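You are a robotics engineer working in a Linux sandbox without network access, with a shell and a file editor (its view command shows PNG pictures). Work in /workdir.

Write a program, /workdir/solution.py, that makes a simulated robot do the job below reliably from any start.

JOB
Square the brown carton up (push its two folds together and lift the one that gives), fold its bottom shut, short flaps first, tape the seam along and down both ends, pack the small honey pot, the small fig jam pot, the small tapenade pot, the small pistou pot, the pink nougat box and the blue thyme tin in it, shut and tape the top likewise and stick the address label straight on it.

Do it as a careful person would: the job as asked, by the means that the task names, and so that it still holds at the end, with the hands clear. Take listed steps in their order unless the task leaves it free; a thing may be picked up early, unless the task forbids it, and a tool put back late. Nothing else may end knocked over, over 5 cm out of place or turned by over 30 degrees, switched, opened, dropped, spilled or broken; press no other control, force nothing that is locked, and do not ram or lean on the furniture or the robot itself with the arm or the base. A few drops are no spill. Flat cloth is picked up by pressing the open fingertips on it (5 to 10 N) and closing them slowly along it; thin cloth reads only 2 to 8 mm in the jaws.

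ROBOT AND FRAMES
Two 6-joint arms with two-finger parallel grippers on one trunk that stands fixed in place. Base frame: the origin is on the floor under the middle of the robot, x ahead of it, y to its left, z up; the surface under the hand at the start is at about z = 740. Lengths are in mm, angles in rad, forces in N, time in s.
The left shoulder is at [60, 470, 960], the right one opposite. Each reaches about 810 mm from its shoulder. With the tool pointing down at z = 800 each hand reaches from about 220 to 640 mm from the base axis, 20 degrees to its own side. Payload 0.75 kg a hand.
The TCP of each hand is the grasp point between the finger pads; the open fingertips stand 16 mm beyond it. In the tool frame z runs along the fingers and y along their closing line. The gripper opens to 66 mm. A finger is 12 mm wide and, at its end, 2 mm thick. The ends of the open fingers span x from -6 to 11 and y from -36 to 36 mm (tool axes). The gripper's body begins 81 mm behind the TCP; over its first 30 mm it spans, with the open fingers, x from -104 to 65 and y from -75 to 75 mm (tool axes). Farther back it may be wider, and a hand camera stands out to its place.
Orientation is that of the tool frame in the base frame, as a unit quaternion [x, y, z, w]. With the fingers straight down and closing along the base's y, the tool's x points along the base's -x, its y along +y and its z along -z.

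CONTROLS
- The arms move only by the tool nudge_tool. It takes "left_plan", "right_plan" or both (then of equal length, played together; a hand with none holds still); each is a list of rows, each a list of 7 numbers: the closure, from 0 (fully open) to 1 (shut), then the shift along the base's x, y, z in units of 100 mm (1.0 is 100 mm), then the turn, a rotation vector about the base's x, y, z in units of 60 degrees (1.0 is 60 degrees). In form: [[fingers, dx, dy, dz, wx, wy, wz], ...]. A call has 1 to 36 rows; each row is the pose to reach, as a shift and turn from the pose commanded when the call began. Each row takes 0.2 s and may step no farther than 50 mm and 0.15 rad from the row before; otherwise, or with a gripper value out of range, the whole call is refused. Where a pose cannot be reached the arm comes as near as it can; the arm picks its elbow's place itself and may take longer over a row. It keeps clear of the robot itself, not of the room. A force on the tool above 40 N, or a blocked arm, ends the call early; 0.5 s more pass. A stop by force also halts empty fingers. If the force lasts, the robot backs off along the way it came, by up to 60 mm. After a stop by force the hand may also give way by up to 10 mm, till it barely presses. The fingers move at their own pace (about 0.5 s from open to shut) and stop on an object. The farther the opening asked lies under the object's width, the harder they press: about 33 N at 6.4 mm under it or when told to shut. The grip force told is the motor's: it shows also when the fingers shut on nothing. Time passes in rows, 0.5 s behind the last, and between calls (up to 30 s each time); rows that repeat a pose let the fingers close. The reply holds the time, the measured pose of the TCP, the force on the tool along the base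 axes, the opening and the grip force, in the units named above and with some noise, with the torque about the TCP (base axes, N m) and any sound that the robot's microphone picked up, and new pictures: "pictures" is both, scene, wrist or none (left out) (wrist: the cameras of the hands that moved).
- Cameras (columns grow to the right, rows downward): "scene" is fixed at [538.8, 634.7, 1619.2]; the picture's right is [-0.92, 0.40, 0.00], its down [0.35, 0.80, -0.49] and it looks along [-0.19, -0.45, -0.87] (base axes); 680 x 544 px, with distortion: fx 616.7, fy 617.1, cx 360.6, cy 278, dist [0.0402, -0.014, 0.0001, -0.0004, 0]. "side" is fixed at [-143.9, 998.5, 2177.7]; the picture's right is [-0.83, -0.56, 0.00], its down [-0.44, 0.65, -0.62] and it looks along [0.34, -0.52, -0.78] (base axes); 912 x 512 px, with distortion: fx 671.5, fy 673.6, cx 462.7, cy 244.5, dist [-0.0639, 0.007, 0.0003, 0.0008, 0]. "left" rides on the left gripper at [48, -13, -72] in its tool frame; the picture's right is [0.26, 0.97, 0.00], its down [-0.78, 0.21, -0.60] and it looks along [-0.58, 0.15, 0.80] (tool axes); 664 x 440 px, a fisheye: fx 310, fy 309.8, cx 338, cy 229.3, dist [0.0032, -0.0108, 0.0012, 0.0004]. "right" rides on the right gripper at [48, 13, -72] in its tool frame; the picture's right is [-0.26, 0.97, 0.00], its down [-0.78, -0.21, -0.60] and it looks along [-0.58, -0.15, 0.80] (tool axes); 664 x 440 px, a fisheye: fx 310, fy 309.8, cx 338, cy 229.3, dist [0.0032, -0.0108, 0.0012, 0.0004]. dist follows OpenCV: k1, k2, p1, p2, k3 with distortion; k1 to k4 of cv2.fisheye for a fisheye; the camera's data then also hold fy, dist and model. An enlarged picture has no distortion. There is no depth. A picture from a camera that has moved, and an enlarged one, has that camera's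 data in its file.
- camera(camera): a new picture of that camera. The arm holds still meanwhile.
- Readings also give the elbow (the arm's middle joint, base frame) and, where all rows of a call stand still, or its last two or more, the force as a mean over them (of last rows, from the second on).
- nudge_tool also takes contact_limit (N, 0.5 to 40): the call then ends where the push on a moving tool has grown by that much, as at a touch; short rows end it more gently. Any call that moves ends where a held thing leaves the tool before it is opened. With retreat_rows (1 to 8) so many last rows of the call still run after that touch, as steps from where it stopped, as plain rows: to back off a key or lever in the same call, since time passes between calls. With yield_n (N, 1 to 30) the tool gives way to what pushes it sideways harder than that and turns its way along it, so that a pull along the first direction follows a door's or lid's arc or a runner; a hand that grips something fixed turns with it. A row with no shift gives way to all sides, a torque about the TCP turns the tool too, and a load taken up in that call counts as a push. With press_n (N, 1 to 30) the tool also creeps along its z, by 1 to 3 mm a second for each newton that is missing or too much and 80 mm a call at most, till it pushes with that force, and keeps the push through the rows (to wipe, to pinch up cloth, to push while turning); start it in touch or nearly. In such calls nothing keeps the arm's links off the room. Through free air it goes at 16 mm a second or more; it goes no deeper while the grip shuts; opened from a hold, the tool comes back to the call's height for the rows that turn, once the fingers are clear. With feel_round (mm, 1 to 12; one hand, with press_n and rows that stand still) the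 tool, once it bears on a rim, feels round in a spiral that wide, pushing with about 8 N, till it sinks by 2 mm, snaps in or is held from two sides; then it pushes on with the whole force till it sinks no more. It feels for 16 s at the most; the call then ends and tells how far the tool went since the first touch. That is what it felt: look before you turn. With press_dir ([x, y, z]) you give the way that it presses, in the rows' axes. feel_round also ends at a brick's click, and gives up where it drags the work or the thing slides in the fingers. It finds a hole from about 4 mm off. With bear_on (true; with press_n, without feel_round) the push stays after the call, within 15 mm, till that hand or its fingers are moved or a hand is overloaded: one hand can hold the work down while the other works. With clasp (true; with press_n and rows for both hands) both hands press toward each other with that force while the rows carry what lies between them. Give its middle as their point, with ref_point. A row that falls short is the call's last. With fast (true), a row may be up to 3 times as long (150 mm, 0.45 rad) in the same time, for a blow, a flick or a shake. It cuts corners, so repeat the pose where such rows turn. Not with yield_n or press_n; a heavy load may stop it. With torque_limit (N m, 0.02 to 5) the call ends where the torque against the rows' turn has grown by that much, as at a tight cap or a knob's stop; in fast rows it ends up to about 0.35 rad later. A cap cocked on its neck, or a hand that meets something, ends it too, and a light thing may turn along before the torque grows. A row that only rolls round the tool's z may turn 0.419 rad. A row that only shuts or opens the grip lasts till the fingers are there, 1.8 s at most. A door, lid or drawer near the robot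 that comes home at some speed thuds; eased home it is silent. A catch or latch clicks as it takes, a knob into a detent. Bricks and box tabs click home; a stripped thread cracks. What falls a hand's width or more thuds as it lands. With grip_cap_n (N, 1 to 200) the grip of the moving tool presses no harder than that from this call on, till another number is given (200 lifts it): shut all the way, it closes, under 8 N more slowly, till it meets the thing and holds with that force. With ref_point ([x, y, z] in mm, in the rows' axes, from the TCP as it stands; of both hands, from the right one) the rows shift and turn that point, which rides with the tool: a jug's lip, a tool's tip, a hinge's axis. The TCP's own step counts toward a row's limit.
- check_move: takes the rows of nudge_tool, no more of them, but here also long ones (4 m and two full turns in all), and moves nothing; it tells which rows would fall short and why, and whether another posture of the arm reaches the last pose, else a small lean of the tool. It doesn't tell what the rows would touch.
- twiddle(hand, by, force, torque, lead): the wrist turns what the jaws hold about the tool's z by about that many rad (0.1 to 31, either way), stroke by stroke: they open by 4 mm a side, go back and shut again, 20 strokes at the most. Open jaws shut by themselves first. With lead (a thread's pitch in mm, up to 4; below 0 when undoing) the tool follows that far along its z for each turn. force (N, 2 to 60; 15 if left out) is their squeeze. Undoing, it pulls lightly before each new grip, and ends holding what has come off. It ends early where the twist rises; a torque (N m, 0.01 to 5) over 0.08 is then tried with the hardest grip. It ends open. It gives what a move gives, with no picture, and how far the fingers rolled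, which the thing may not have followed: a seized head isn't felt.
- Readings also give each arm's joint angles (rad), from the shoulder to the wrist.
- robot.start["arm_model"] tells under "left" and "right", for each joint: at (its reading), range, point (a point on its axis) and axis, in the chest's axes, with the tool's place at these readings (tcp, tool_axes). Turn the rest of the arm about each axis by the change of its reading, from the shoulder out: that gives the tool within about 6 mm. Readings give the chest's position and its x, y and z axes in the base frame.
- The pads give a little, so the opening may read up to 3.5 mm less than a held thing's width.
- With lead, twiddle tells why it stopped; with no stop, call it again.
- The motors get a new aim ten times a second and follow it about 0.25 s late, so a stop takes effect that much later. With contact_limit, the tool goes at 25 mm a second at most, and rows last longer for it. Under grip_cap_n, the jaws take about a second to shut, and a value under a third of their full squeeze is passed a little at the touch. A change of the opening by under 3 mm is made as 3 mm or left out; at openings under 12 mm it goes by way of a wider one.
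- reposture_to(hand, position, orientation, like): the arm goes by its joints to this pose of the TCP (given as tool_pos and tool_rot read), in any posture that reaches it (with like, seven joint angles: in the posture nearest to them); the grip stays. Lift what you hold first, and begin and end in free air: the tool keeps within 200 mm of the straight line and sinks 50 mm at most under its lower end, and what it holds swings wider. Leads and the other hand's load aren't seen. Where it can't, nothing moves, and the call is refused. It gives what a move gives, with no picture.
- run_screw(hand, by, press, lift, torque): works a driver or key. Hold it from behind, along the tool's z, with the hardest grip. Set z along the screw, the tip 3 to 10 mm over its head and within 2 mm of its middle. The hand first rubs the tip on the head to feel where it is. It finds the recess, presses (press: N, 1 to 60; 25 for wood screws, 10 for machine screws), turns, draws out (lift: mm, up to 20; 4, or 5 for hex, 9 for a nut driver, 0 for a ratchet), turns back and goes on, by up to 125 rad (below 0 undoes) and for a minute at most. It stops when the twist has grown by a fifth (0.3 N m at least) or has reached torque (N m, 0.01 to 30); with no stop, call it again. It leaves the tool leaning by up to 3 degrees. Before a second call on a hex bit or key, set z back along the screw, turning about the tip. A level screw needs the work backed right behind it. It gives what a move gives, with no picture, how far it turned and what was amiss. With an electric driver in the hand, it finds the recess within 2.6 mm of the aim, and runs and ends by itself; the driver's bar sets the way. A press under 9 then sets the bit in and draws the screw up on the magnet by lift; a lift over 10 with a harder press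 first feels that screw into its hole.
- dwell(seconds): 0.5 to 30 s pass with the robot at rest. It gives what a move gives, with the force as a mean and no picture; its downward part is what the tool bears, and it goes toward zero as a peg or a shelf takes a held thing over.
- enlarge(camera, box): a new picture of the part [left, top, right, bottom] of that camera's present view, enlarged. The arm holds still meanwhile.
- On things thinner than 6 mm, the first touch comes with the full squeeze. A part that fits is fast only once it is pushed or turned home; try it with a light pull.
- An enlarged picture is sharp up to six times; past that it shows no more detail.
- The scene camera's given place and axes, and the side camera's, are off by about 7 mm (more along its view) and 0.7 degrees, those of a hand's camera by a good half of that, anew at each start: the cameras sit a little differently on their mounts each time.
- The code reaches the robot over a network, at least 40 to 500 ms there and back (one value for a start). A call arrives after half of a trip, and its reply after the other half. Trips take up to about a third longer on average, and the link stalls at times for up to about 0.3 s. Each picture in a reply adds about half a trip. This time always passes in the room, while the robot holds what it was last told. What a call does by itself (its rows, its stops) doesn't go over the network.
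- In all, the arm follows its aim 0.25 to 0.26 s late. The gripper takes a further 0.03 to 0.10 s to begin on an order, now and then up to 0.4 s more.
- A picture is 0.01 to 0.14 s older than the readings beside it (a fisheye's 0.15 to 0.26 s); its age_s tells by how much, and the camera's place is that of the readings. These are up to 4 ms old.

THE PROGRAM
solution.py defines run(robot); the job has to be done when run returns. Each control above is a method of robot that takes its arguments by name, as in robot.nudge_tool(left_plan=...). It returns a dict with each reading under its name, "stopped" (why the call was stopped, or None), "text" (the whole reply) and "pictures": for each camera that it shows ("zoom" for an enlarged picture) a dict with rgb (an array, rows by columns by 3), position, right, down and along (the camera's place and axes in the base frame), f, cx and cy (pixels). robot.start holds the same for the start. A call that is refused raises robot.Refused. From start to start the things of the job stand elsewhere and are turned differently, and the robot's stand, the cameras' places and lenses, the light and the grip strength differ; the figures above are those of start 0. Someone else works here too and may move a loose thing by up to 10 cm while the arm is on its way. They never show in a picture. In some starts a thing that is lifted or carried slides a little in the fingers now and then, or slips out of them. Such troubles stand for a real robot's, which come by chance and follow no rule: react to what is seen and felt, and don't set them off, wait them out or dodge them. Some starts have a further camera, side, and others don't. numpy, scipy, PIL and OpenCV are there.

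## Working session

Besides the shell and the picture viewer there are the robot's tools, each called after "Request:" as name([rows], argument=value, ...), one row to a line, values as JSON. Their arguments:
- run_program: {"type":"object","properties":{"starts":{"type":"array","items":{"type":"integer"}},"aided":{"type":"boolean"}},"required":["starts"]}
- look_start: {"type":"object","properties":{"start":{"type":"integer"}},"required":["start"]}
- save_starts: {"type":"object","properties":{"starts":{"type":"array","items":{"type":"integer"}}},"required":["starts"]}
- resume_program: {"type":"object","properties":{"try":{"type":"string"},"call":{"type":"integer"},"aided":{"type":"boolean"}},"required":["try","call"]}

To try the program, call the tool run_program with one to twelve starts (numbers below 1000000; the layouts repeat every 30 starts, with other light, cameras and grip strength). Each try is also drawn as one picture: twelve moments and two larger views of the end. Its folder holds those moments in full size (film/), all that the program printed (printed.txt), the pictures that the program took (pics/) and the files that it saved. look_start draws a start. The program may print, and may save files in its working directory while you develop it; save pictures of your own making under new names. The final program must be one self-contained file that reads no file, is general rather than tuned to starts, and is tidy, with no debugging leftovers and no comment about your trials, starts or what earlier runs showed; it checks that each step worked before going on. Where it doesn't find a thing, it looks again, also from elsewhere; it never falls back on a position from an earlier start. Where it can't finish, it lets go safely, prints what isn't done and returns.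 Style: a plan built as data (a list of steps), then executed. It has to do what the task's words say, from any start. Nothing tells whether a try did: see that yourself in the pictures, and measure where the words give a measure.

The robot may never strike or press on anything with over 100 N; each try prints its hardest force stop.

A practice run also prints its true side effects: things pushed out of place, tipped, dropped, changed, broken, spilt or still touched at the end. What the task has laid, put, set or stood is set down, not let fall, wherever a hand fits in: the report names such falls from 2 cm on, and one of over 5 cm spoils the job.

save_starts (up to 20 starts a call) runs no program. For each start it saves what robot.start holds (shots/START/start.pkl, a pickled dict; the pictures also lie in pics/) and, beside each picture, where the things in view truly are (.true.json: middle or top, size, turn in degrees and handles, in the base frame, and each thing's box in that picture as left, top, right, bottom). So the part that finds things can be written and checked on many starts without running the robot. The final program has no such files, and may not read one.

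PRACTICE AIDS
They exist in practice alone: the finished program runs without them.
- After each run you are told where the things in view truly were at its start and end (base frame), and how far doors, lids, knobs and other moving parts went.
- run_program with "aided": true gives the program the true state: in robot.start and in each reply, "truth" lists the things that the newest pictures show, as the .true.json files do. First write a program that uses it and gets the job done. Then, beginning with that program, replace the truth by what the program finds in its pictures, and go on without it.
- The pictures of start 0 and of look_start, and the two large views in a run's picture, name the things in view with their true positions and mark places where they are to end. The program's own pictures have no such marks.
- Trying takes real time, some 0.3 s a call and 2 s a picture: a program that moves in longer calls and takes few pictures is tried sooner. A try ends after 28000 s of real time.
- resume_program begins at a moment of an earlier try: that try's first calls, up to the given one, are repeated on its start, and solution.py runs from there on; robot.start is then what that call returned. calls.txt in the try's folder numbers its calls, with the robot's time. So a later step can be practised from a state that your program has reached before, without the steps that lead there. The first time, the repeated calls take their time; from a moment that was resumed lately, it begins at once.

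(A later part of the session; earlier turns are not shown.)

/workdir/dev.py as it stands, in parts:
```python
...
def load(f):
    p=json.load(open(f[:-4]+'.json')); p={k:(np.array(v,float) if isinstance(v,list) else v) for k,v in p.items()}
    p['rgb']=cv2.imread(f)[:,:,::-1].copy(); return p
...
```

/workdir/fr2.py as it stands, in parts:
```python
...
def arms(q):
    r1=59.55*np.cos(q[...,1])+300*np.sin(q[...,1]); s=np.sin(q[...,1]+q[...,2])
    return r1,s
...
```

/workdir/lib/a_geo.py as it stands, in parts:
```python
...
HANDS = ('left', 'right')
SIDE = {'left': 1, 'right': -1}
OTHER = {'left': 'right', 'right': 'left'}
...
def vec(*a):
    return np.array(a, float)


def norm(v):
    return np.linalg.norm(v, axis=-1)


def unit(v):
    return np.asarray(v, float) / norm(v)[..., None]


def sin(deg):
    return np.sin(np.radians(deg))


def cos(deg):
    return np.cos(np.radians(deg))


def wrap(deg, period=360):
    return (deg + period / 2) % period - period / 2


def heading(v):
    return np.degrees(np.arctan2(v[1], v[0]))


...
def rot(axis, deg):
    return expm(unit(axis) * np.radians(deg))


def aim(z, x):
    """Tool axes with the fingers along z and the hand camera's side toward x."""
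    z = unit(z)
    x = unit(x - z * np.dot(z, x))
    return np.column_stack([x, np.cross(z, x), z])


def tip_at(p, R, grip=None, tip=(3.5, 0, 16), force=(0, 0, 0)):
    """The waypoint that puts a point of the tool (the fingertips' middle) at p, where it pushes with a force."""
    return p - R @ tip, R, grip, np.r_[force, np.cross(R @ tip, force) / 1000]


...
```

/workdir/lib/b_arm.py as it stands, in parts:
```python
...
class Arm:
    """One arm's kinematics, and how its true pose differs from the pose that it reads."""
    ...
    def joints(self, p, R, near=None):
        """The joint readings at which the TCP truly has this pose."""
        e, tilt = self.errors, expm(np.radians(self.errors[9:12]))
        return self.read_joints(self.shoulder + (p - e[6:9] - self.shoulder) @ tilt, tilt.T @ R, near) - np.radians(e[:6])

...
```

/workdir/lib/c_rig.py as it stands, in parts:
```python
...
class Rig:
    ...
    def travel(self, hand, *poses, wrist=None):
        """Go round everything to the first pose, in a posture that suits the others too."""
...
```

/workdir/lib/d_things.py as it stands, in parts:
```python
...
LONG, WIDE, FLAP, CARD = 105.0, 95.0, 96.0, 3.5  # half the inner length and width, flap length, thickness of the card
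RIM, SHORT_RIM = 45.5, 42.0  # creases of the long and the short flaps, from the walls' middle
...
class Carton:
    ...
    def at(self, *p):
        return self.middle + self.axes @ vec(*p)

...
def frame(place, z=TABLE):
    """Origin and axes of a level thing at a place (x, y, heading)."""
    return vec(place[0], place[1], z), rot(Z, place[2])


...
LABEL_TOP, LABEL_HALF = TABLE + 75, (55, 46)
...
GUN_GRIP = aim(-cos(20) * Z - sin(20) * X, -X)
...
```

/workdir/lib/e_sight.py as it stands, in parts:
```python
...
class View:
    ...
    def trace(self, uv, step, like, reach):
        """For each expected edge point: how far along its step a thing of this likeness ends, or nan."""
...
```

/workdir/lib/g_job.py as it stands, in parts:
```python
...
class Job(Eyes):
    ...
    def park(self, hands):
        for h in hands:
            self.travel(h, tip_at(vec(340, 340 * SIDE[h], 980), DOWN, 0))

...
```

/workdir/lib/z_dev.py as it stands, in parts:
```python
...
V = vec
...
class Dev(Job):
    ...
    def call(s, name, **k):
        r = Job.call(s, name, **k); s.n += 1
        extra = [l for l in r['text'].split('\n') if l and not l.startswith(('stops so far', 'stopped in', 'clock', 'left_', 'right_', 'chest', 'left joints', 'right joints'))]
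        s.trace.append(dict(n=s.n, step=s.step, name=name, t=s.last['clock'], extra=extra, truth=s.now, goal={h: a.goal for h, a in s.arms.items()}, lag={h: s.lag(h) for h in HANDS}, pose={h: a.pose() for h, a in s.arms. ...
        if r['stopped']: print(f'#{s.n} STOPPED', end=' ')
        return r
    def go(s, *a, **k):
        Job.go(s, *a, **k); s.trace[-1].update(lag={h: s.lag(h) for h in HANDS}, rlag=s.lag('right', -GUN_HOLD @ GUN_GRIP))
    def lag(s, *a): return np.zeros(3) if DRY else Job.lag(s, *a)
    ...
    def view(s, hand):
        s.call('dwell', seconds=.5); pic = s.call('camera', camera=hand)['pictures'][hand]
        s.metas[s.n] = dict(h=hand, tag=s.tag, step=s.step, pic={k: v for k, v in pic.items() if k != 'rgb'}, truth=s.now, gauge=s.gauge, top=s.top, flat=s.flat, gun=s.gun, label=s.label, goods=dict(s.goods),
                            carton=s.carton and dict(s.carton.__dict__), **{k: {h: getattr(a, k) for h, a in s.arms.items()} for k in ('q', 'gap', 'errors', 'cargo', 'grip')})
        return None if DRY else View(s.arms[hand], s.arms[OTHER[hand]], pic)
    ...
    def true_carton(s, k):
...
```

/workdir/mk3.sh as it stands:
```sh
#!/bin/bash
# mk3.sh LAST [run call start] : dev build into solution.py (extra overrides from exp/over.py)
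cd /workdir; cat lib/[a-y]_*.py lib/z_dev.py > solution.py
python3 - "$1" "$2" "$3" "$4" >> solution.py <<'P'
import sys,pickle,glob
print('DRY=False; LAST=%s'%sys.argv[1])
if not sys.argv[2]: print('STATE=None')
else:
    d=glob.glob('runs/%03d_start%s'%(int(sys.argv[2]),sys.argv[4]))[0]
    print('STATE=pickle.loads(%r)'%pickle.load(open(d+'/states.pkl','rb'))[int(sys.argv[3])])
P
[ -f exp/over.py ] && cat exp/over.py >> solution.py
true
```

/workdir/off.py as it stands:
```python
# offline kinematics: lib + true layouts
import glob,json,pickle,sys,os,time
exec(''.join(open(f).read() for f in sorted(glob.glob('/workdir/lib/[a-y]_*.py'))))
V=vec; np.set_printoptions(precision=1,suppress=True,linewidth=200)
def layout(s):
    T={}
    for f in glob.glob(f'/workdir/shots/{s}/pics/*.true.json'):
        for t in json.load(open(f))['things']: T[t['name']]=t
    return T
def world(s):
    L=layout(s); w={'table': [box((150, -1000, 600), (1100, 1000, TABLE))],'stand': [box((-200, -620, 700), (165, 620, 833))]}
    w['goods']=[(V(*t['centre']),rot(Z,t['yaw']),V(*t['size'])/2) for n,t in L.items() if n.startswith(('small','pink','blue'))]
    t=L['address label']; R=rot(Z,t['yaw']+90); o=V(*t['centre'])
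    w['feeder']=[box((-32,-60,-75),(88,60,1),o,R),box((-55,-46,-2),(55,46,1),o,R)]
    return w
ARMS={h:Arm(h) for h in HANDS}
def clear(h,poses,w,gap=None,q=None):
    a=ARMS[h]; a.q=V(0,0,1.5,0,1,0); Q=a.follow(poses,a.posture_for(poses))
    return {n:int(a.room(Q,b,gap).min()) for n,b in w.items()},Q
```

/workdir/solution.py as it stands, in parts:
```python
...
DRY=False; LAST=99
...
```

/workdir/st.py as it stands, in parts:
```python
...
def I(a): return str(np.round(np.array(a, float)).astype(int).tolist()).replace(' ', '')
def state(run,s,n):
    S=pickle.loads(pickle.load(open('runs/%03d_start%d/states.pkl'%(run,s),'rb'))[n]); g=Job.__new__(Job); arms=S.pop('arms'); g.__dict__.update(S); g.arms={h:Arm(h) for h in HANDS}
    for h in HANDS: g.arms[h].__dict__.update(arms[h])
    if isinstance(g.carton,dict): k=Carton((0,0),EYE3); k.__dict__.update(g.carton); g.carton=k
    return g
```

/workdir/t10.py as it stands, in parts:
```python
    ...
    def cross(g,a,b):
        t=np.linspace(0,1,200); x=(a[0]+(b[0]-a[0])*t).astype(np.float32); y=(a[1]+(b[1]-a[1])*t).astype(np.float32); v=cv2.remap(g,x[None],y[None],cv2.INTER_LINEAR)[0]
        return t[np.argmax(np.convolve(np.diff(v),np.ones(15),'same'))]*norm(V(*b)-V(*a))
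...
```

View /workdir/v/a.png

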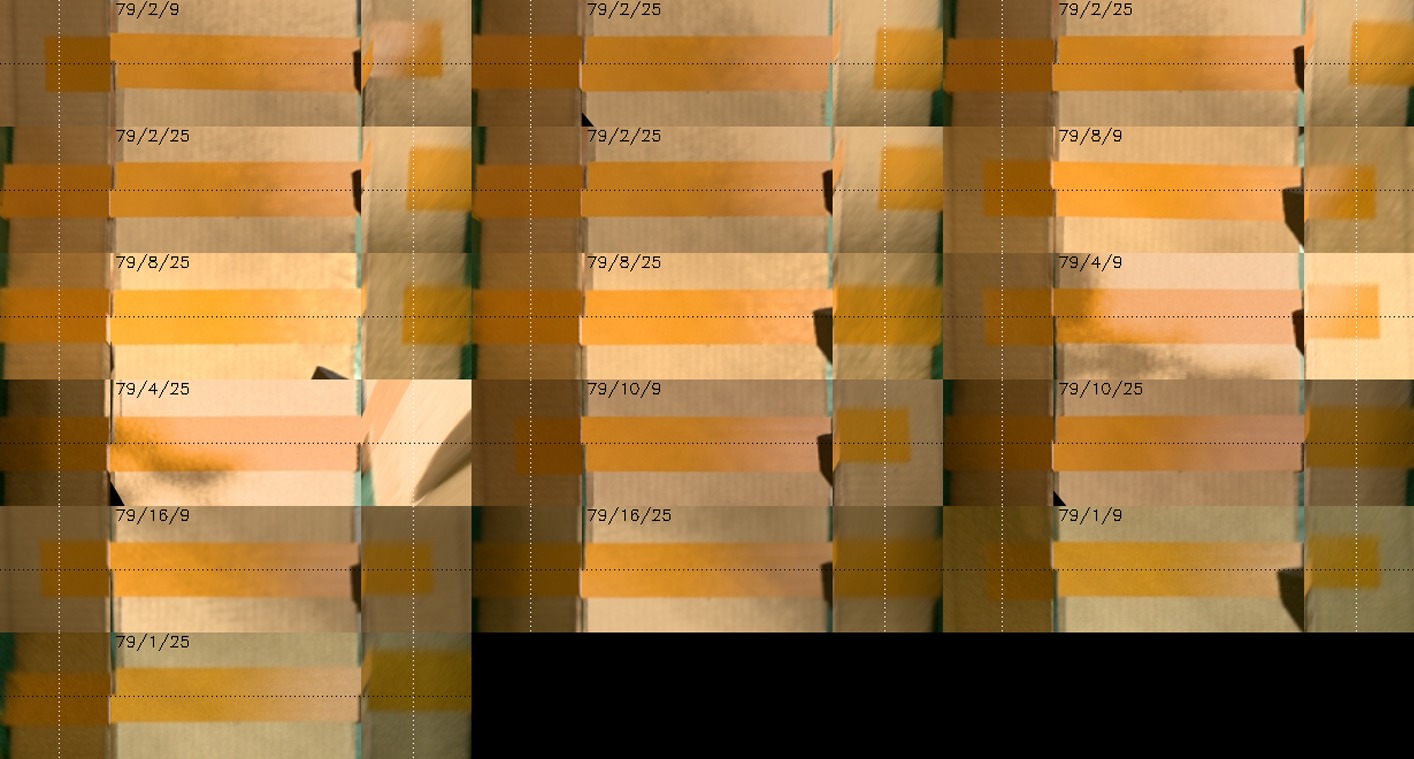

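```bash
cd /workdir && cat st.py && cat > t58.py <<'E'
# t58.py RUN starts : roller in the TRUE carton frame during the far leg (all tapings)
from st import *
run=int(sys.argv[1])
for s in map(int,sys.argv[2].split(',')):
  T=pickle.load(open(f'runs/{run:03d}_start{s}/trace.pkl','rb')); S=pickle.load(open(f'runs/{run:03d}_start{s}/states.pkl','rb'))
  for step in (9,25):
    n0=[n for n in S if pickle.loads(S[n])['step']==step]
    if not n0: continue
    g=state(run,s,n0[0]); c=g.carton; pt=g.point; R_=[t for t in T if t['step']==step and t['name']=='nudge_tool']; out=[]
    for i,t in enumerate(R_):
        if t['gap']['right']<24.5 or t['gap']['right']>35: out.append(None); continue
        k=t['truth'].get('red tape gun'); p,R=t['pose']['right']; G=R@GUN_GRIP.T; g.now=t['truth']
        if not k: continue
        tc,x,r,n=g.true_carton(c)
        h=pt(k['handles'][0]); d=unit(pt(k['centre'])-h); w=unit(G[:,2]-d*(G[:,2]@d)); u=rot(w,-10.36)@d; r=h+234.5*u-33.5*np.cross(w,u); uu=G.T@u
        q=(r-tc.at(0,0,RIM+14))@tc.axes
        out.append(I([*q,np.degrees(np.arctan2(uu[1],uu[0])),np.degrees(np.arcsin(u@tc.axes[:,1]))])+'r'*sum(e.count('rip') for e in t['extra'] if 'heard' in e)+'S'*any('snap' in e for e in t['extra']))
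    line=[]
    for o in out+[None]:
        if o: line.append(o)
        elif line:
            if len(sys.argv)>3 or line[0][1]!='-': print(run,s,step,'F%.0f'%R_[0].get('grasp',{'right':0})['right'],*line[:3])
            line=[]
E
python3 t58.py 79 1,2,4,8,10,16;  python3 t58.py 73 2,5,11,20,24
```

```text
# st.py: load a saved state into an offline Job: g=state(run,start,call)
from off import *
def I(a): return str(np.round(np.array(a, float)).astype(int).tolist()).replace(' ', '')
def state(run,s,n):
    S=pickle.loads(pickle.load(open('runs/%03d_start%d/states.pkl'%(run,s),'rb'))[n]); g=Job.__new__(Job); arms=S.pop('arms'); g.__dict__.update(S); g.arms={h:Arm(h) for h in HANDS}
    for h in HANDS: g.arms[h].__dict__.update(arms[h])
    if isinstance(g.carton,dict): k=Carton((0,0),EYE3); k.__dict__.update(g.carton); g.carton=k
    return gTraceback (most recent call last):
  File "/workdir/t58.py", line 9, in <module>
    g=state(run,s,n0[0]); c=g.carton; pt=g.point; R_=[t for t in T if t['step']==step and t['name']=='nudge_tool']; out=[]
                                         ^^^^^^^
AttributeError: 'Job' object has no attribute 'point'
Traceback (most recent call last):
  File "/workdir/t58.py", line 9, in <module>
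    g=state(run,s,n0[0]); c=g.carton; pt=g.point; R_=[t for t in T if t['step']==step and t['name']=='nudge_tool']; out=[]
                                         ^^^^^^^
AttributeError: 'Job' object has no attribute 'point'
```

```bash
cd /workdir && cat off.py && python3 - <<'E'
s=open('st.py').read()
s=s.replace("def state(run,s,n):","_z=open('/workdir/lib/z_dev.py').read(); exec(_z[_z.index('class Dev'):_z.index('def noted')]); DRY=False\ndef state(run,s,n):").replace("Job.__new__(Job)","Dev.__new__(Dev)")
open('st.py','w').write(s)
E
python3 t58.py 79 1,2,4,8,10,16;  python3 t58.py 73 2,5,11,20,24
```

```text
# offline kinematics: lib + true layouts
import glob,json,pickle,sys,os,time
exec(''.join(open(f).read() for f in sorted(glob.glob('/workdir/lib/[a-y]_*.py'))))
V=vec; np.set_printoptions(precision=1,suppress=True,linewidth=200)
def layout(s):
    T={}
    for f in glob.glob(f'/workdir/shots/{s}/pics/*.true.json'):
        for t in json.load(open(f))['things']: T[t['name']]=t
    return T
def world(s):
    L=layout(s); w={'table': [box((150, -1000, 600), (1100, 1000, TABLE))],'stand': [box((-200, -620, 700), (165, 620, 833))]}
    w['goods']=[(V(*t['centre']),rot(Z,t['yaw']),V(*t['size'])/2) for n,t in L.items() if n.startswith(('small','pink','blue'))]
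    t=L['address label']; R=rot(Z,t['yaw']+90); o=V(*t['centre'])
    w['feeder']=[box((-32,-60,-75),(88,60,1),o,R),box((-55,-46,-2),(55,46,1),o,R)]
    return w
ARMS={h:Arm(h) for h in HANDS}
def clear(h,poses,w,gap=None,q=None):
    a=ARMS[h]; a.q=V(0,0,1.5,0,1,0); Q=a.follow(poses,a.posture_for(poses))
    return {n:int(a.room(Q,b,gap).min()) for n,b in w.items()},Q
79 1 9 F32 [120,-3,-54,14,1]r [122,-5,-54,16,1] [120,-4,-13,16,1]r
79 1 25 F32 [121,2,-53,15,2]r [121,-1,-54,17,2] [121,-1,-14,18,2]r
79 2 9 F24 [122,-1,-57,16,1]r [122,0,-57,18,1] [121,1,-20,18,1]r
79 2 25 F24 [122,9,-57,17,4]r [122,7,-57,19,4] [122,8,-22,20,4]
79 2 25 F24 [123,8,-58,18,4]r [122,7,-57,19,4] [122,8,-19,20,4]
79 2 25 F24 [122,12,-59,17,5]r [121,12,-58,19,6] [122,12,-22,20,5]
79 2 25 F24 [121,8,-56,17,4]r [123,10,-56,19,5] [123,9,-17,19,4]
79 4 9 F33 [120,-5,-55,13,1]r [122,-5,-54,14,2] [121,-6,-17,14,1]r
79 4 25 F33 [122,8,-58,15,4]r [123,7,-58,16,5] [121,8,-19,16,5]r
79 8 9 F26 [122,-1,-55,16,2]r [121,-3,-54,17,2] [122,-4,-19,18,2]r
79 8 25 F27 [122,13,-57,16,6] [120,11,-58,17,6] [121,15,-20,18,6]
79 8 25 F27 [122,-2,-56,16,2]r [124,-3,-57,18,3] [122,0,-24,19,3]r
79 10 9 F33 [120,-2,-60,14,2]r [122,-3,-60,16,2] [122,-5,-23,16,2]r
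79 10 25 F33 [123,1,-57,17,2]r [124,-3,-57,18,2] [122,-1,-19,18,2]r
79 16 9 F32 [123,-6,-55,15,1]r [122,-8,-55,16,1] [121,-6,-17,16,1]rr
79 16 25 F33 [121,3,-54,15,3]rrS [122,-1,-54,17,3] [122,2,-17,18,3]r
73 2 9 F24 [121,1,-56,16,2]r [122,1,-57,18,2] [122,2,-20,18,2]r
73 2 25 F24 [122,9,-59,17,4]r [123,9,-59,19,5] [123,9,-21,20,4]
73 5 9 F33 [122,5,-57,15,4]r [121,1,-58,17,4] [123,2,-20,17,4]r
73 5 25 F32 [122,-2,-54,15,2]r [122,-6,-54,17,2] [123,-5,-12,17,2]r
73 5 25 F32 [122,-3,-55,15,2]r [122,-5,-56,16,2] [122,-5,-17,17,2]r
73 11 9 F28 [121,-5,-59,14,2]r [123,-8,-59,16,1] [122,-7,-21,16,1]rr
73 11 25 F28 [121,-6,-58,15,2]r [123,-7,-58,16,2] [120,-5,-23,17,2]r
73 20 9 F26 [123,-7,-58,16,1]r [123,-8,-58,17,1] [121,-9,-20,17,1]rr
73 20 25 F27 [121,1,-53,16,3]r [123,1,-54,17,3] [121,0,-18,18,3]r
73 24 9 F30 [120,-7,-54,14,1]r [120,-6,-54,15,1] [122,-7,-19,16,1]r
73 24 25 F30 [121,-1,-58,15,2]r [120,-3,-58,16,2] [123,-2,-22,18,2]r
```

```bash
cd /workdir && cat > t59.py <<'E'
# t59.py RUN starts : believed carton place at the start of each step
from st import *
run=int(sys.argv[1])
for s in map(int,sys.argv[2].split(',')):
  S=pickle.load(open(f'runs/{run:03d}_start{s}/states.pkl','rb')); o=[]
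  for n in S:
    d=pickle.loads(S[n]); c=d['carton']
    if c and d['step'] in (5,7,8,10,13,14,15,22,23,24,26):
        a=c['axes']; o.append(f"{d['step']}:"+I([*c['middle'][:2],wrap(heading(a[:,1])-90,90)])[1:-1])
  print(s,' '.join(o))
E
python3 t59.py 79 1,2,4,8,10,16;  python3 t59.py 73 2,5,11,20,24; cat tr.py
```

```text
1 5:406,29,-1 7:399,-50,0 8:400,-42,0 10:391,-45,1 13:391,-4,4 14:396,26,0 15:399,77,1 22:398,77,1 23:367,-26,1 24:355,-30,6 26:351,-28,6
2 5:402,31,0 7:390,-50,0 8:384,-40,2 10:385,-45,-1 13:389,-1,4 14:391,31,1 15:395,78,1 22:395,79,1 23:396,-26,0 24:397,-28,1
4 5:407,29,0 7:395,-51,0 8:393,-41,-1 10:390,-48,1 13:390,-2,4 14:399,28,1 15:398,79,1 22:398,78,1 23:375,-26,0 24:446,-54,-7 26:407,-42,-8
8 5:408,30,-1 7:396,-48,0 8:396,-37,0 10:395,-46,-1 13:391,-3,4 14:400,28,0 15:400,78,0 22:400,77,0 23:403,-28,0 24:406,-29,1 26:405,-30,1
10 5:404,30,-2 7:395,-48,0 8:396,-38,0 10:393,-44,0 13:388,-1,2 14:399,28,1 15:401,78,1 22:399,78,1 23:400,-26,0 24:402,-27,0 26:401,-27,0
16 5:407,29,-2 7:395,-50,0 8:393,-41,-1 10:391,-45,-1 13:391,-3,3 14:398,27,0 15:399,78,1 22:399,77,0 23:400,-26,0 24:400,-27,1 26:400,-27,1
2 5:402,31,0 7:393,-51,0 8:386,-39,2 10:385,-39,0 13:389,-2,3 14:391,30,1 15:396,78,1 22:396,79,1 23:397,-27,0 24:398,-30,1
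5 5:408,30,-1 7:398,-52,1 8:389,-39,1 10:390,-41,1 13:392,-2,4 14:397,28,1 15:394,78,0 22:396,78,0 23:398,-27,0 24:400,-31,1 26:400,-31,0
11 5:406,28,0 7:399,-48,0 8:382,-33,-1 10:380,-37,-1 13:394,-4,1 14:400,29,1 15:396,78,0 22:397,78,0 23:398,-27,0 24:400,-31,0 26:401,-31,-1
20 5:406,30,-1 7:395,-52,0 8:386,-40,-2 10:386,-44,0 13:394,-5,1 14:397,28,0 15:397,79,1 22:399,77,1 23:400,-26,0 24:401,-30,0 26:402,-30,0
24 5:407,28,-1 7:397,-51,0 8:386,-36,-1 10:386,-40,-1 13:390,1,2 14:398,26,0 15:399,78,1 22:399,78,1 23:400,-27,0 24:402,-31,1 26:403,-32,0
# tr.py RUN START first last : per-call trace
from off import *
def I(a): return str(np.round(np.array(a, float)).astype(int).tolist()).replace(' ', '')
def trace(run,s): return pickle.load(open('runs/%03d_start%d/trace.pkl'%(run,s),'rb'))
def show(run,s,a,b,extra=None):
    for c in trace(run,s):
        if a<=c['n']<=b and c['name']=='nudge_tool':
            T=c['truth']; k=T.get('brown carton',{}); w=[T[n]['now'] for n in('brown carton left wall','brown carton right wall') if n in T]+[180-T[n]['now'] for n in('brown carton back wall',) if n in T]
            fl=' '.join(sorted(n.split()[3][0].upper()+n.split()[2][0]+'=%.0f'%t['now'] for n,t in T.items() if 'flap' in n and abs(t['now'])>1.5))
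            print(c['n'],*[I(c['lag'][h]) for h in HANDS],I(k.get('centre',[])),k.get('yaw'),k.get('tilt'),'w%.0f'%w[0] if w else '',fl,*[e[:40] for e in c['extra']],extra(c) if extra else '')
if __name__=='__main__':
    for s in sys.argv[2].split(','): print('start',s); show(int(sys.argv[1]),int(s),int(sys.argv[3]),int(sys.argv[4]))
```

```bash
cd /workdir && cat > t60.py <<'E'
# t60.py RUN S first last : every call, with carton truth
from tr import *
for c in trace(int(sys.argv[1]),int(sys.argv[2])):
    if int(sys.argv[3])<=c['n']<=int(sys.argv[4]) and c['name'] not in('dwell',):
        T=c['truth']; k=T.get('brown carton',{}); fl=' '.join(sorted(n.split()[2][0]+'=%.0f'%t['now'] for n,t in T.items() if 'flap' in n and abs(t['now'])>1.5 and ('top' in n)==(c['step']>13)))
        print(c['n'],c['name'][:3],*[I(c['pose'][h][0])+I(c['lag'][h])*(norm(c['lag'][h])>4) for h in HANDS],I([*k['centre'][:2],k['yaw']]) if k else '',fl,*[e[:60] for e in c['extra']])
E
python3 t60.py 79 1 405 418; python3 t60.py 79 4 403 452
```

```text
Traceback (most recent call last):
  File "/workdir/t60.py", line 6, in <module>
    print(c['n'],c['name'][:3],*[I(c['pose'][h][0])+I(c['lag'][h])*(norm(c['lag'][h])>4) for h in HANDS],I([*k['centre'][:2],k['yaw']]) if k else '',fl,*[e[:60] for e in c['extra']])
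                                                    ~~~~~~~~~~~~~~^^~~~~~~~~~~~~~~~~~~~~
TypeError: can't multiply sequence by non-int of type 'numpy.bool'
Traceback (most recent call last):
  File "/workdir/t60.py", line 6, in <module>
    print(c['n'],c['name'][:3],*[I(c['pose'][h][0])+I(c['lag'][h])*(norm(c['lag'][h])>4) for h in HANDS],I([*k['centre'][:2],k['yaw']]) if k else '',fl,*[e[:60] for e in c['extra']])
                                                    ~~~~~~~~~~~~~~^^~~~~~~~~~~~~~~~~~~~~
TypeError: can't multiply sequence by non-int of type 'numpy.bool'
```

```bash
cd /workdir && sed -i 's/\*(norm(c\[.lag.\]\[h\])>4)/*int(norm(c["lag"][h])>5)/' t60.py; python3 t60.py 79 1 405 450; python3 t60.py 79 4 403 452
```

```text
406 cam [287,240,1111] [309,87,920] [392,179,1] l=55 r=57 taken
407 rep [287,240,1112] [388,-77,1079][78,-163,161] [392,179,1] l=55 r=57
408 rep [287,240,1112] [346,-338,996][-42,-261,-83] [392,179,1] l=55 r=57
409 nud [287,240,1112] [345,-338,995] [392,179,1] l=55 r=57
410 rep [396,258,900][111,18,-211] [345,-338,995] [392,179,1] l=55 r=57
411 rep [400,216,844][4,-42,-56] [345,-338,995] [392,179,1] l=55 r=57
412 nud [399,87,814] [345,-339,995] [363,76,1] l=55 r=57
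413 nud [399,111,840] [345,-339,995] [363,76,1] l=55 r=57
414 rep [355,192,854][-43,82,16] [345,-339,995] [363,76,1] l=55 r=57
415 rep [293,119,1025][-61,-73,171] [345,-339,995] [363,76,1] l=55 r=57
416 rep [286,135,1104][-8,16,79] [344,-339,995] [363,76,1] l=55 r=57
418 cam [286,135,1105][2,1,-6] [344,-339,995] [363,76,1] l=55 r=57 taken
419 rep [286,135,1106][2,0,-5] [368,-86,969][25,254,-27] [363,76,1] l=55 r=57
420 nud [286,135,1106][2,0,-5] [367,-51,914] [363,76,1] l=55 r=57
421 nud [286,135,1107] [369,-48,845][2,1,6] [363,76,1] l=90 r=90
422 nud [286,135,1107] [369,-48,845][2,1,6] [363,76,1] l=90 r=90
423 rep [217,82,1011][-67,-52,-100] [369,-48,844][2,1,6] [363,76,1] l=91 r=90
424 rep [219,68,951][2,-14,-60] [369,-48,844][2,1,6] [363,76,1] l=91 r=90
425 nud [272,70,914] [369,-48,844][2,1,6] [363,76,1] l=91 r=90
426 nud [272,69,914] [369,-48,844][2,1,5] [363,76,1] l=91 r=90
427 nud [272,0,873] [369,-48,844][2,1,5] [363,76,1] f=60 l=91 r=90
428 nud [272,29,902] [369,-48,844][2,1,5] [363,76,1] f=30 l=91 r=90
429 nud [272,29,903] [369,-48,844][2,1,5] [363,76,1] f=28 l=91 r=90
430 nud [217,13,932] [369,-48,844][2,1,5] [363,76,1] f=28 l=91 r=90
431 rep [177,76,876][-40,63,-55] [369,-48,844][2,1,5] [363,76,1] f=28 l=91 r=91
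432 rep [178,21,984][1,-55,108] [369,-48,844][2,1,5] [363,76,1] f=28 l=91 r=91
433 rep [381,97,925][203,76,-59] [369,-48,844][2,1,5] [363,76,1] f=28 l=91 r=91
434 nud [381,97,923][1,-1,5] [370,-48,844][3,1,5] [363,76,1] f=28 l=91 r=91
435 nud [384,26,845] [370,-48,844][3,1,5] [363,76,1] f=90 l=91 r=91
436 nud [384,25,845] [369,-81,966] [363,76,1] f=90 l=90 r=90
437 nud [384,25,845] [367,-81,966] [363,76,1] f=90 l=90 r=90
438 rep [384,25,845] [186,-121,989][-181,-39,23] [363,76,1] f=90 l=90 r=90
439 rep [384,25,845] [225,-121,951][39,0,-38] [363,76,1] f=90 l=90 r=90
440 nud [384,25,845] [280,-123,914] [363,76,1] f=90 l=90 r=90
441 nud [384,25,845] [280,-122,913] [363,76,1] f=90 l=90 r=90
442 nud [384,24,846] [280,-53,875] [363,76,1] b=58 f=90 l=90 r=90
443 nud [382,-37,893][0,0,10] [280,-53,874] [363,76,1] b=58 f=68 l=89 r=89
444 nud [383,-36,890][1,0,7] [280,-53,873] [365,75,0] b=61 f=71 l=89 r=89
445 nud [373,-45,893][-9,-9,10] [236,-60,932] [340,68,7] b=59 f=55 l=89 r=89
446 nud [378,-29,845] [235,-61,932] [340,70,7] b=90 f=89 l=90 r=90
447 rep [378,-29,845] [253,-186,1087][15,-125,156] [340,70,7] b=90 f=89 l=90 r=90
448 nud [378,-28,845] [253,-185,1087] [340,70,7] b=90 f=89 l=90 r=90
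450 cam [378,-28,845] [253,-185,1087] [340,70,7] b=90 f=89 l=90 r=90 taken
404 cam [286,240,1112] [308,88,920] [393,179,1] l=56 r=57 taken
405 rep [286,240,1112] [389,-76,1079][79,-164,161] [393,179,1] l=56 r=57
406 rep [286,240,1112] [346,-338,996][-43,-262,-83] [393,179,1] l=56 r=57
407 nud [286,240,1112] [345,-338,995] [393,179,1] l=56 r=57
408 rep [396,259,899][111,17,-212] [345,-338,995] [393,179,1] l=56 r=57
409 rep [400,217,844][4,-42,-55] [345,-338,995] [393,179,1] l=56 r=57
410 nud [398,87,814] [345,-339,995] [372,75,0] l=55 r=57
411 nud [398,110,840] [344,-339,995] [372,75,0] l=55 r=57
412 rep [354,192,854][-44,82,16] [344,-339,995] [372,75,0] l=55 r=57
413 rep [292,118,1025][-62,-74,170] [344,-339,995] [372,75,0] l=55 r=57
414 rep [286,135,1104][-7,17,79] [344,-339,995] [372,75,0] l=55 r=57
416 cam [286,135,1105][2,1,-6] [344,-339,995] [372,75,0] l=55 r=57 taken
417 rep [286,135,1106][2,1,-5] [374,-85,969][31,255,-27] [372,75,0] l=55 r=57
418 nud [286,135,1106][2,1,-5] [374,-49,914] [372,75,0] l=55 r=57
419 nud [286,135,1107] [377,-48,843] [372,75,0] l=92 r=92
420 nud [286,135,1107] [377,-48,843] [372,75,0] l=92 r=92
421 rep [223,83,1012][-61,-51,-99] [377,-48,843] [372,75,0] l=92 r=92
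422 rep [227,67,952][5,-16,-60] [377,-48,843] [372,75,0] l=92 r=92
423 nud [283,69,915] [377,-48,843] [372,75,0] l=92 r=92
424 nud [283,68,915] [378,-48,843] [372,75,0] l=92 r=92
425 nud [283,0,875] [378,-48,843] [372,75,0] f=59 l=92 r=92
426 nud [283,29,904] [377,-48,843] [372,75,0] f=30 l=92 r=92
427 nud [283,29,904] [378,-48,843] [372,75,0] f=27 l=92 r=92
428 nud [226,13,931] [378,-48,843] [372,75,0] f=27 l=92 r=92
429 rep [189,75,874][-38,62,-57] [378,-48,842] [372,75,0] f=27 l=92 r=92
430 rep [190,20,982][1,-55,108] [378,-48,842] [372,75,0] f=27 l=92 r=92
431 rep [391,96,926][201,76,-56] [378,-48,842] [372,75,0] f=27 l=93 r=92
432 nud [391,96,925][1,-2,7] [378,-48,842] [372,75,0] f=27 l=93 r=92
433 nud [393,26,844] [378,-48,842] [372,75,0] f=90 l=93 r=92
434 nud [393,26,844] [377,-82,967] [372,75,0] f=90 l=90 r=90
435 nud [393,25,844] [377,-81,967] [372,75,0] f=90 l=90 r=90
436 rep [393,25,844] [194,-120,991][-181,-38,24] [372,75,0] f=90 l=90 r=90
437 rep [393,25,844] [232,-121,951][37,-1,-40] [372,75,0] f=90 l=90 r=90
438 nud [394,25,844] [287,-122,914] [372,75,0] f=90 l=90 r=90
439 nud [393,25,844] [287,-121,914] [372,75,0] f=90 l=90 r=90
440 nud [393,25,844] [287,-51,873] [372,75,0] b=59 f=90 l=90 r=90
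441 nud [390,-37,890][0,0,7] [287,-51,873] [372,75,0] b=60 f=70 l=89 r=89
442 nud [390,-37,889][0,0,6] [287,-51,874] [372,75,0] b=60 f=71 l=89 r=89
443 nud [390,-37,889][0,0,6] [271,-44,877][25,17,-54] [372,75,0] b=60 f=57 l=89 r=89 right hand out of reach, approached as far as the arm can: r
444 nud [392,-34,869][5,-7,26] [271,-46,862][25,14,-69] [369,69,2] b=73 f=72 l=89 r=89
445 rep [394,-30,856][7,-3,12] [281,-76,846][35,-16,-85] [361,61,10] b=83 f=83 l=90 r=90 stopped (right hand): the force on the tool passed its limit
447 rep [407,-30,876][20,-3,32] [306,-67,896][26,9,50] [454,45,-7] b=43 f=69 l=89 r=89 stopped (right hand): the force on the tool passed its limit
449 rep [407,-30,877][20,-3,33] [80,-49,1048][-226,17,151] [454,45,-7] b=43 f=69 l=89 r=89
450 nud [407,-30,877][20,-3,33] [79,-50,1048] [454,45,-7] b=43 f=69 l=89 r=89
452 cam [407,-30,877][20,-3,33] [79,-50,1048] [454,45,-7] b=43 f=69 l=89 r=89 taken
```

```bash
cd /workdir && cat > t61.py <<'E'
from st import *
from tr import trace
for s,a in ((1,441),(4,439),(10,443)):
    g=state(79,s,[n for n in pickle.load(open(f'runs/079_start{s}/states.pkl','rb')) if n<a][-1]); arm=g.arms['right']; q=V(0,0,1.5,0,-1,0)
    for c in trace(79,s):
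        if a<=c['n']<=a+5: print(s,c['n'],I(c['goal']['right'][0]),[I(np.degrees(q)) for q in arm.joints(*c['pose']['right'])],[e for e in c['extra']])
E
python3 t61.py; grep -n "44[2-5]" runs/079_start4/calls.txt | cut -c1-200
```

```text
1 441 [280,-122,914] ['[84,16,119,-73,62,128]', '[84,16,119,107,-66,-52]'] []
1 442 [280,-122,914] ['[86,49,78,-66,94,68]', '[86,49,78,114,-99,-112]'] []
1 443 [279,-52,872] ['[86,49,78,-66,95,68]', '[86,49,78,114,-99,-112]'] []
1 444 [279,-52,872] ['[86,49,78,-66,95,68]', '[86,49,78,114,-99,-112]'] []
1 445 [279,-52,872] ['[91,41,81,-63,100,65]', '[91,41,81,117,-105,-115]'] []
1 446 [238,-61,931] ['[91,41,81,-63,100,65]', '[91,41,81,117,-105,-115]'] []
4 439 [287,-122,914] ['[81,17,119,-70,62,129]', '[81,17,119,110,-65,-51]'] []
4 440 [287,-122,914] ['[83,50,77,-63,96,68]', '[83,50,77,117,-98,-112]'] []
4 441 [287,-52,872] ['[83,50,77,-63,96,68]', '[83,50,77,117,-99,-112]'] []
4 442 [287,-52,872] ['[83,50,77,-63,96,68]', '[83,50,77,117,-99,-112]'] []
4 443 [287,-52,872] ['[85,51,75,-62,98,67]', '[85,51,75,118,-100,-113]'] ["right hand out of reach, approached as far as the arm can: row 2 (row 2: the arm would meet the robot's body; short by 22.0 mm and 0.0 rad)"]
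4 444 [246,-60,931] ['[85,52,75,-61,97,67]', '[85,52,75,119,-99,-113]'] []
10 443 [311,-121,914] ['[78,18,117,-77,60,128]', '[78,18,117,103,-62,-52]'] []
10 444 [311,-121,914] ['[81,51,74,-70,95,66]', '[81,51,74,110,-97,-114]'] []
10 445 [312,-52,872] ['[81,52,74,-70,95,66]', '[81,52,74,110,-97,-114]'] []
10 446 [312,-52,872] ['[81,52,74,-70,95,66]', '[81,52,74,110,-97,-114]'] []
10 447 [312,-52,872] ['[86,43,79,-68,99,64]', '[86,43,79,112,-101,-116]'] []
10 448 [271,-60,931] ['[86,43,79,-67,99,64]', '[86,43,79,113,-102,-116]'] []
233:233 442.7 s nudge_tool
234:234 443.7 s nudge_tool
442:442 825.9 s nudge_tool
443:443 826.9 s nudge_tool
444:444 830.3 s nudge_tool
445:445 831.6 s reposture_to
```

```bash
cd /workdir && cat > exp/over.py <<'E'
def shove(self, hand, place):
    start, s = self.carton, SIDE[hand]
    def at(t, out=0, up=0, force=0):
        axes = rot(Z, heading(start.axes[:, 0]) * max(0, 1 - 2 * t))
        p = np.r_[start.middle[:2] + t * (place - start.middle[:2]), start.middle[2]] + axes @ vec(0, s * (WIDE + CARD + out), 20 + up)
        return tip_at(p, axes @ aim(vec(0, -s * cos(30), -sin(30)), -Z), 0, (-2, 0, 16), -s * force * Y)
    self.park([OTHER[hand]])
    self.travel(hand, at(0, 25, 25), at(0), at(1))
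    self.go(**{hand: at(0, 5)}, step=10)
    for t in np.linspace(.1, 1, 10):
        self.go(**{hand: at(t, force=2)}, step=10); k = self.now['brown carton']; print(I([*k['centre'][:2], k['yaw']]), I(self.lag(hand)), end=' ')
    self.view('right'); self.call('camera', camera='scene')
Dev.shove = shove
E
./mk3.sh 22 79 406 1
```

```text
(no output)
```

Request:
resume_program(try="079_start1", call=406, aided=true)

```text
start 1: the program ran to its end; ended at 790 s after 19 calls; force stops 0; side effects: pc carton is still touched; picture: runs/080_start1/film.png
truly, at the start (base frame, mm): brown carton middle [405.0, 110.0, 742.0], turned -94.0 degrees; small honey pot middle [563.0, 401.0, 769.0], turned -116.0 degrees; brown carton inside top [365.0, 113.0, 838.0], turned -94.0 degrees; small fig jam pot middle [525.0, 321.0, 769.0], turned -116.0 degrees; small tapenade pot middle [489.0, 436.0, 769.0], turned -116.0 degrees; small pistou pot middle [451.0, 357.0, 769.0], turned -116.0 degrees; pink nougat box middle [416.0, 472.0, 762.0], turned -116.0 degrees; blue thyme tin middle [377.0, 393.0, 765.0], turned -116.0 degrees; address label middle [487.0, -258.0, 815.0], turned -93.0 degrees; brown carton back wall middle [391.0, -79.0, 752.0], turned to 178.0 degrees (shut 90.0, open 0.0); brown carton back bottom flap middle [297.0, -72.0, 752.0], turned to 0.0 degrees (shut 90.0, open 0.0); brown carton right wall middle [390.0, -89.0, 745.0], turned to 2.0 degrees (shut 90.0, open 0.0); brown carton right bottom flap middle [300.0, -83.0, 745.0], turned to -0.0 degrees (shut 90.0, open 0.0); brown carton left wall middle [405.0, 121.0, 749.0], turned to 2.0 degrees (shut 90.0, open 0.0); brown carton left bottom flap middle [316.0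, 127.0, 749.0], turned to 0.0 degrees (shut 90.0, open 0.0); brown carton front bottom flap middle [311.0, 117.0, 742.0], turned to 0.0 degrees (shut 90.0, open 0.0)
truly, at the end (base frame, mm): brown carton middle [395.0, 77.0, 787.0], turned 1.0 degrees; small honey pot middle [469.0, -51.0, 768.0], turned 123.0 degrees; brown carton inside top [397.0, -20.0, 748.0], turned 1.0 degrees; small fig jam pot middle [471.0, 17.0, 768.0], turned -75.0 degrees; small tapenade pot middle [408.0, -57.0, 768.0], turned -130.0 degrees; small pistou pot middle [411.0, 18.0, 768.0], turned -95.0 degrees; pink nougat box middle [342.0, -46.0, 761.0], turned -88.0 degrees; blue thyme tin middle [340.0, 7.0, 764.0], turned -89.0 degrees; address label middle [487.0, -258.0, 815.0], turned -93.0 degrees; brown carton front top flap middle [395.0, 76.0, 881.0], turned to 1.0 degrees (shut 90.0, open 0.0); brown carton front bottom flap middle [396.0, 29.0, 742.0], turned to 90.0 degrees (shut 90.0, open 0.0); brown carton left top flap middle [332.0, -20.0, 857.0], turned to 55.3 degrees (shut 90.0, open 0.0); brown carton right top flap middle [466.0, -20.0, 855.0], turned to 57.3 degrees (shut 90.0, open 0.0); brown carton left bottom flap middle [341.0, -20.0, 745.0], turned to 89.8 degrees (shut 90.0, open 0.0); brown carton right bottom flap middle [458.0, -20.0, 745.0], turned to 89.8 degrees (shut 90.0, open 0.0); brown carton right wall middle [506.0, -18.0, 787.0], turned to 88.2 degrees (shut 90.0, open 0.0)
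truly, parts that move: brown carton back wall turns from 90 (shut) to 0 (open) degrees: 178 at the start, 45 to 178 on the way, 91.8 at the end; brown carton back bottom flap turns from 90 (shut) to 0 (open) degrees: 0 at the start, -0.1 to 90.3 on the way, 90 at the end; brown carton right wall turns from 90 (shut) to 0 (open) degrees: 2 at the start, 2 to 135 on the way, 88.2 at the end; brown carton right bottom flap turns from 90 (shut) to 0 (open) degrees: -0 at the start, -0.1 to 122.1 on the way, 89.8 at the end; brown carton left wall turns from 90 (shut) to 0 (open) degrees: 2 at the start, 2 to 135 on the way, 88.2 at the end; brown carton left bottom flap turns from 90 (shut) to 0 (open) degrees: 0 at the start, 0 to 125.1 on the way, 89.8 at the end; brown carton front bottom flap turns from 90 (shut) to 0 (open) degrees: 0 at the start, -2.1 to 90.3 on the way, 90 at the end; brown carton back top flap turns from 90 (shut) to 0 (open) degrees: 0 at the start, -0.6 to 0.2 on the way, 0.2 at the end
22#406 [386,169,3] [-1,1,1] [392,161,2] [1,2,0] [392,150,2] [0,2,0] [393,140,1] [1,3,0] [393,129,1] [1,2,0] [393,118,2] [1,2,1] [394,107,1] [2,1,2] [395,97,1] [1,2,0] [394,87,1] [1,2,0] [395,77,1] [1,3,0] [end] #425 790s
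```

```bash
cd /workdir && rm exp/over.py; python3 - <<'E'
from tr import *
import collections
C=collections.Counter()
for run,S in ((79,(1,2,4,8,10,16)),(73,(1,2,5,11,20,24))):
    for s in S:
        for c in trace(run,s):
            for e in c['extra']:
                if 'heard' not in e and e!='taken': C[(run,s,c['step'],e[:150])]+=1
for k,v in C.items(): print(k,v)
E
python3 t60.py 79 16 503 520; sed -n '508,516p' runs/079_start16/calls.txt
```

```text
(79, 1, 27, "right hand out of reach, approached as far as the arm can: row 9 (row 9: the arm would meet the robot's body; short by 3.0 mm and 0.052 rad)") 1
(79, 1, 27, "right hand out of reach, approached as far as the arm can: row 1 (row 1: the arm would meet the robot's body; short by 8.0 mm and 0.0 rad)") 1
(79, 1, 27, "right hand out of reach, approached as far as the arm can: row 1 (row 1: the arm would meet the robot's body; short by 20.0 mm and 0.035 rad)") 1
(79, 4, 23, "right hand out of reach, approached as far as the arm can: row 2 (row 2: the arm would meet the robot's body; short by 22.0 mm and 0.0 rad)") 1
(79, 4, 23, 'stopped (right hand): the force on the tool passed its limit at 40 N (the readings are from after the stop); the commanded pose is now the measured on') 2
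503 nud [535,79,901][0,0,7] [367,-465,764] [404,67,1] b=90 f=90 r=90
504 nud [535,79,901][0,0,7] [369,-467,852] [404,67,1] b=90 f=90 r=90
505 rep [535,79,901][0,0,7] [374,-321,962][6,147,108] [404,67,1] b=90 f=90 r=90
506 nud [535,79,901][0,0,7] [374,-321,962] [404,67,1] b=90 f=90 r=90
508 cam [535,79,900][0,0,7] [374,-321,962] [404,67,1] b=90 f=90 r=90 taken
509 nud [535,79,900][0,0,7] [374,-321,962] [404,67,1] b=90 f=90 r=90
510 rep [535,79,900][0,0,7] [330,-392,905][-41,-71,-58] [404,67,1] b=90 f=90 r=90
511 rep [535,79,900][0,0,7] [349,-361,935][19,30,30] [404,67,1] b=90 f=90 r=90
512 nud [535,79,900] [349,-361,934] [404,67,1] b=90 f=90 r=90
513 nud [535,79,1001] [349,-361,934] [404,67,1] b=90 f=90 r=90
514 nud [535,79,1000] [349,-361,934] [404,67,1] b=90 f=90 r=90
515 nud [535,79,1000] [349,-361,934] [404,67,1] b=90 f=90 r=90
516 rep [352,163,1085][-183,85,85] [349,-361,934] [404,67,1] b=90 f=90 l=90 r=90
518 cam [352,164,1085] [349,-361,934] [404,67,1] b=90 f=90 l=90 r=90 taken
519 rep [352,164,1085] [334,-314,941][-15,47,7] [404,67,1] b=90 f=90 l=90
520 nud [352,164,1085] [335,-314,941] [404,67,1] b=90 f=90 l=90
508 958.0 s camera
509 959.6 s nudge_tool
510 961.4 s reposture_to
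511 963.0 s reposture_to
512 964.3 s nudge_tool
513 966.8 s nudge_tool
514 968.0 s nudge_tool
515 968.9 s nudge_tool
516 970.7 s reposture_to
```

```bash
cd /workdir
python3 - <<'E'
from st import *
a=Arm('right'); a.q=V(0,0,1.5,0,1,0); o=[]
for s in range(30):
    t=layout(s).get('address label')
    if not t: o.append((0,s)); continue
    origin,axes=frame((*t['centre'][:2],t['yaw']+90),LABEL_TOP); r=[]
    for x,yaw,tilt in((-45,0,15),(-28,0,15),(-28,-12,15),(-28,-24,15)):
        p,R,*_=tip_at(origin+axes@V(x-42,0,5),axes@rot(Z,yaw)@aim(cos(tilt)*X-sin(tilt)*Z,Y)); r.append(int(np.degrees(a.joints(p,R)[0][2])))
    o.append((r[0],s,I([*origin[:2],t['yaw']+90]),r))
for r in sorted(o,reverse=True)[:14]: print(*r[1:])
print(sorted(o)[:4])
E
```

```text
16 [431,-306,6] [158, 156, 149, 141]
28 [467,-308,7] [155, 152, 146, 139]
18 [457,-307,4] [154, 152, 145, 137]
7 [442,-315,0] [153, 152, 144, 136]
19 [498,-314,0] [147, 145, 138, 130]
20 [519,-304,5] [146, 143, 138, 130]
12 [446,-258,3] [146, 145, 137, 128]
10 [440,-253,2] [145, 143, 135, 126]
25 [509,-304,-2] [143, 141, 133, 125]
29 [517,-300,-2] [141, 139, 132, 123]
26 [487,-255,2] [141, 139, 131, 122]
9 [470,-263,-1] [141, 140, 132, 123]
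27 [492,-265,0] [140, 138, 131, 122]
23 [492,-265,0] [140, 138, 131, 122]
[(125, 2, '[564,-255,-5]', [125, 123, 115, 104]), (129, 4, '[521,-252,-7]', [129, 127, 118, 108]), (132, 11, '[552,-251,2]', [132, 130, 122, 113]), (134, 5, '[542,-265,0]', [134, 132, 124, 115])]
```

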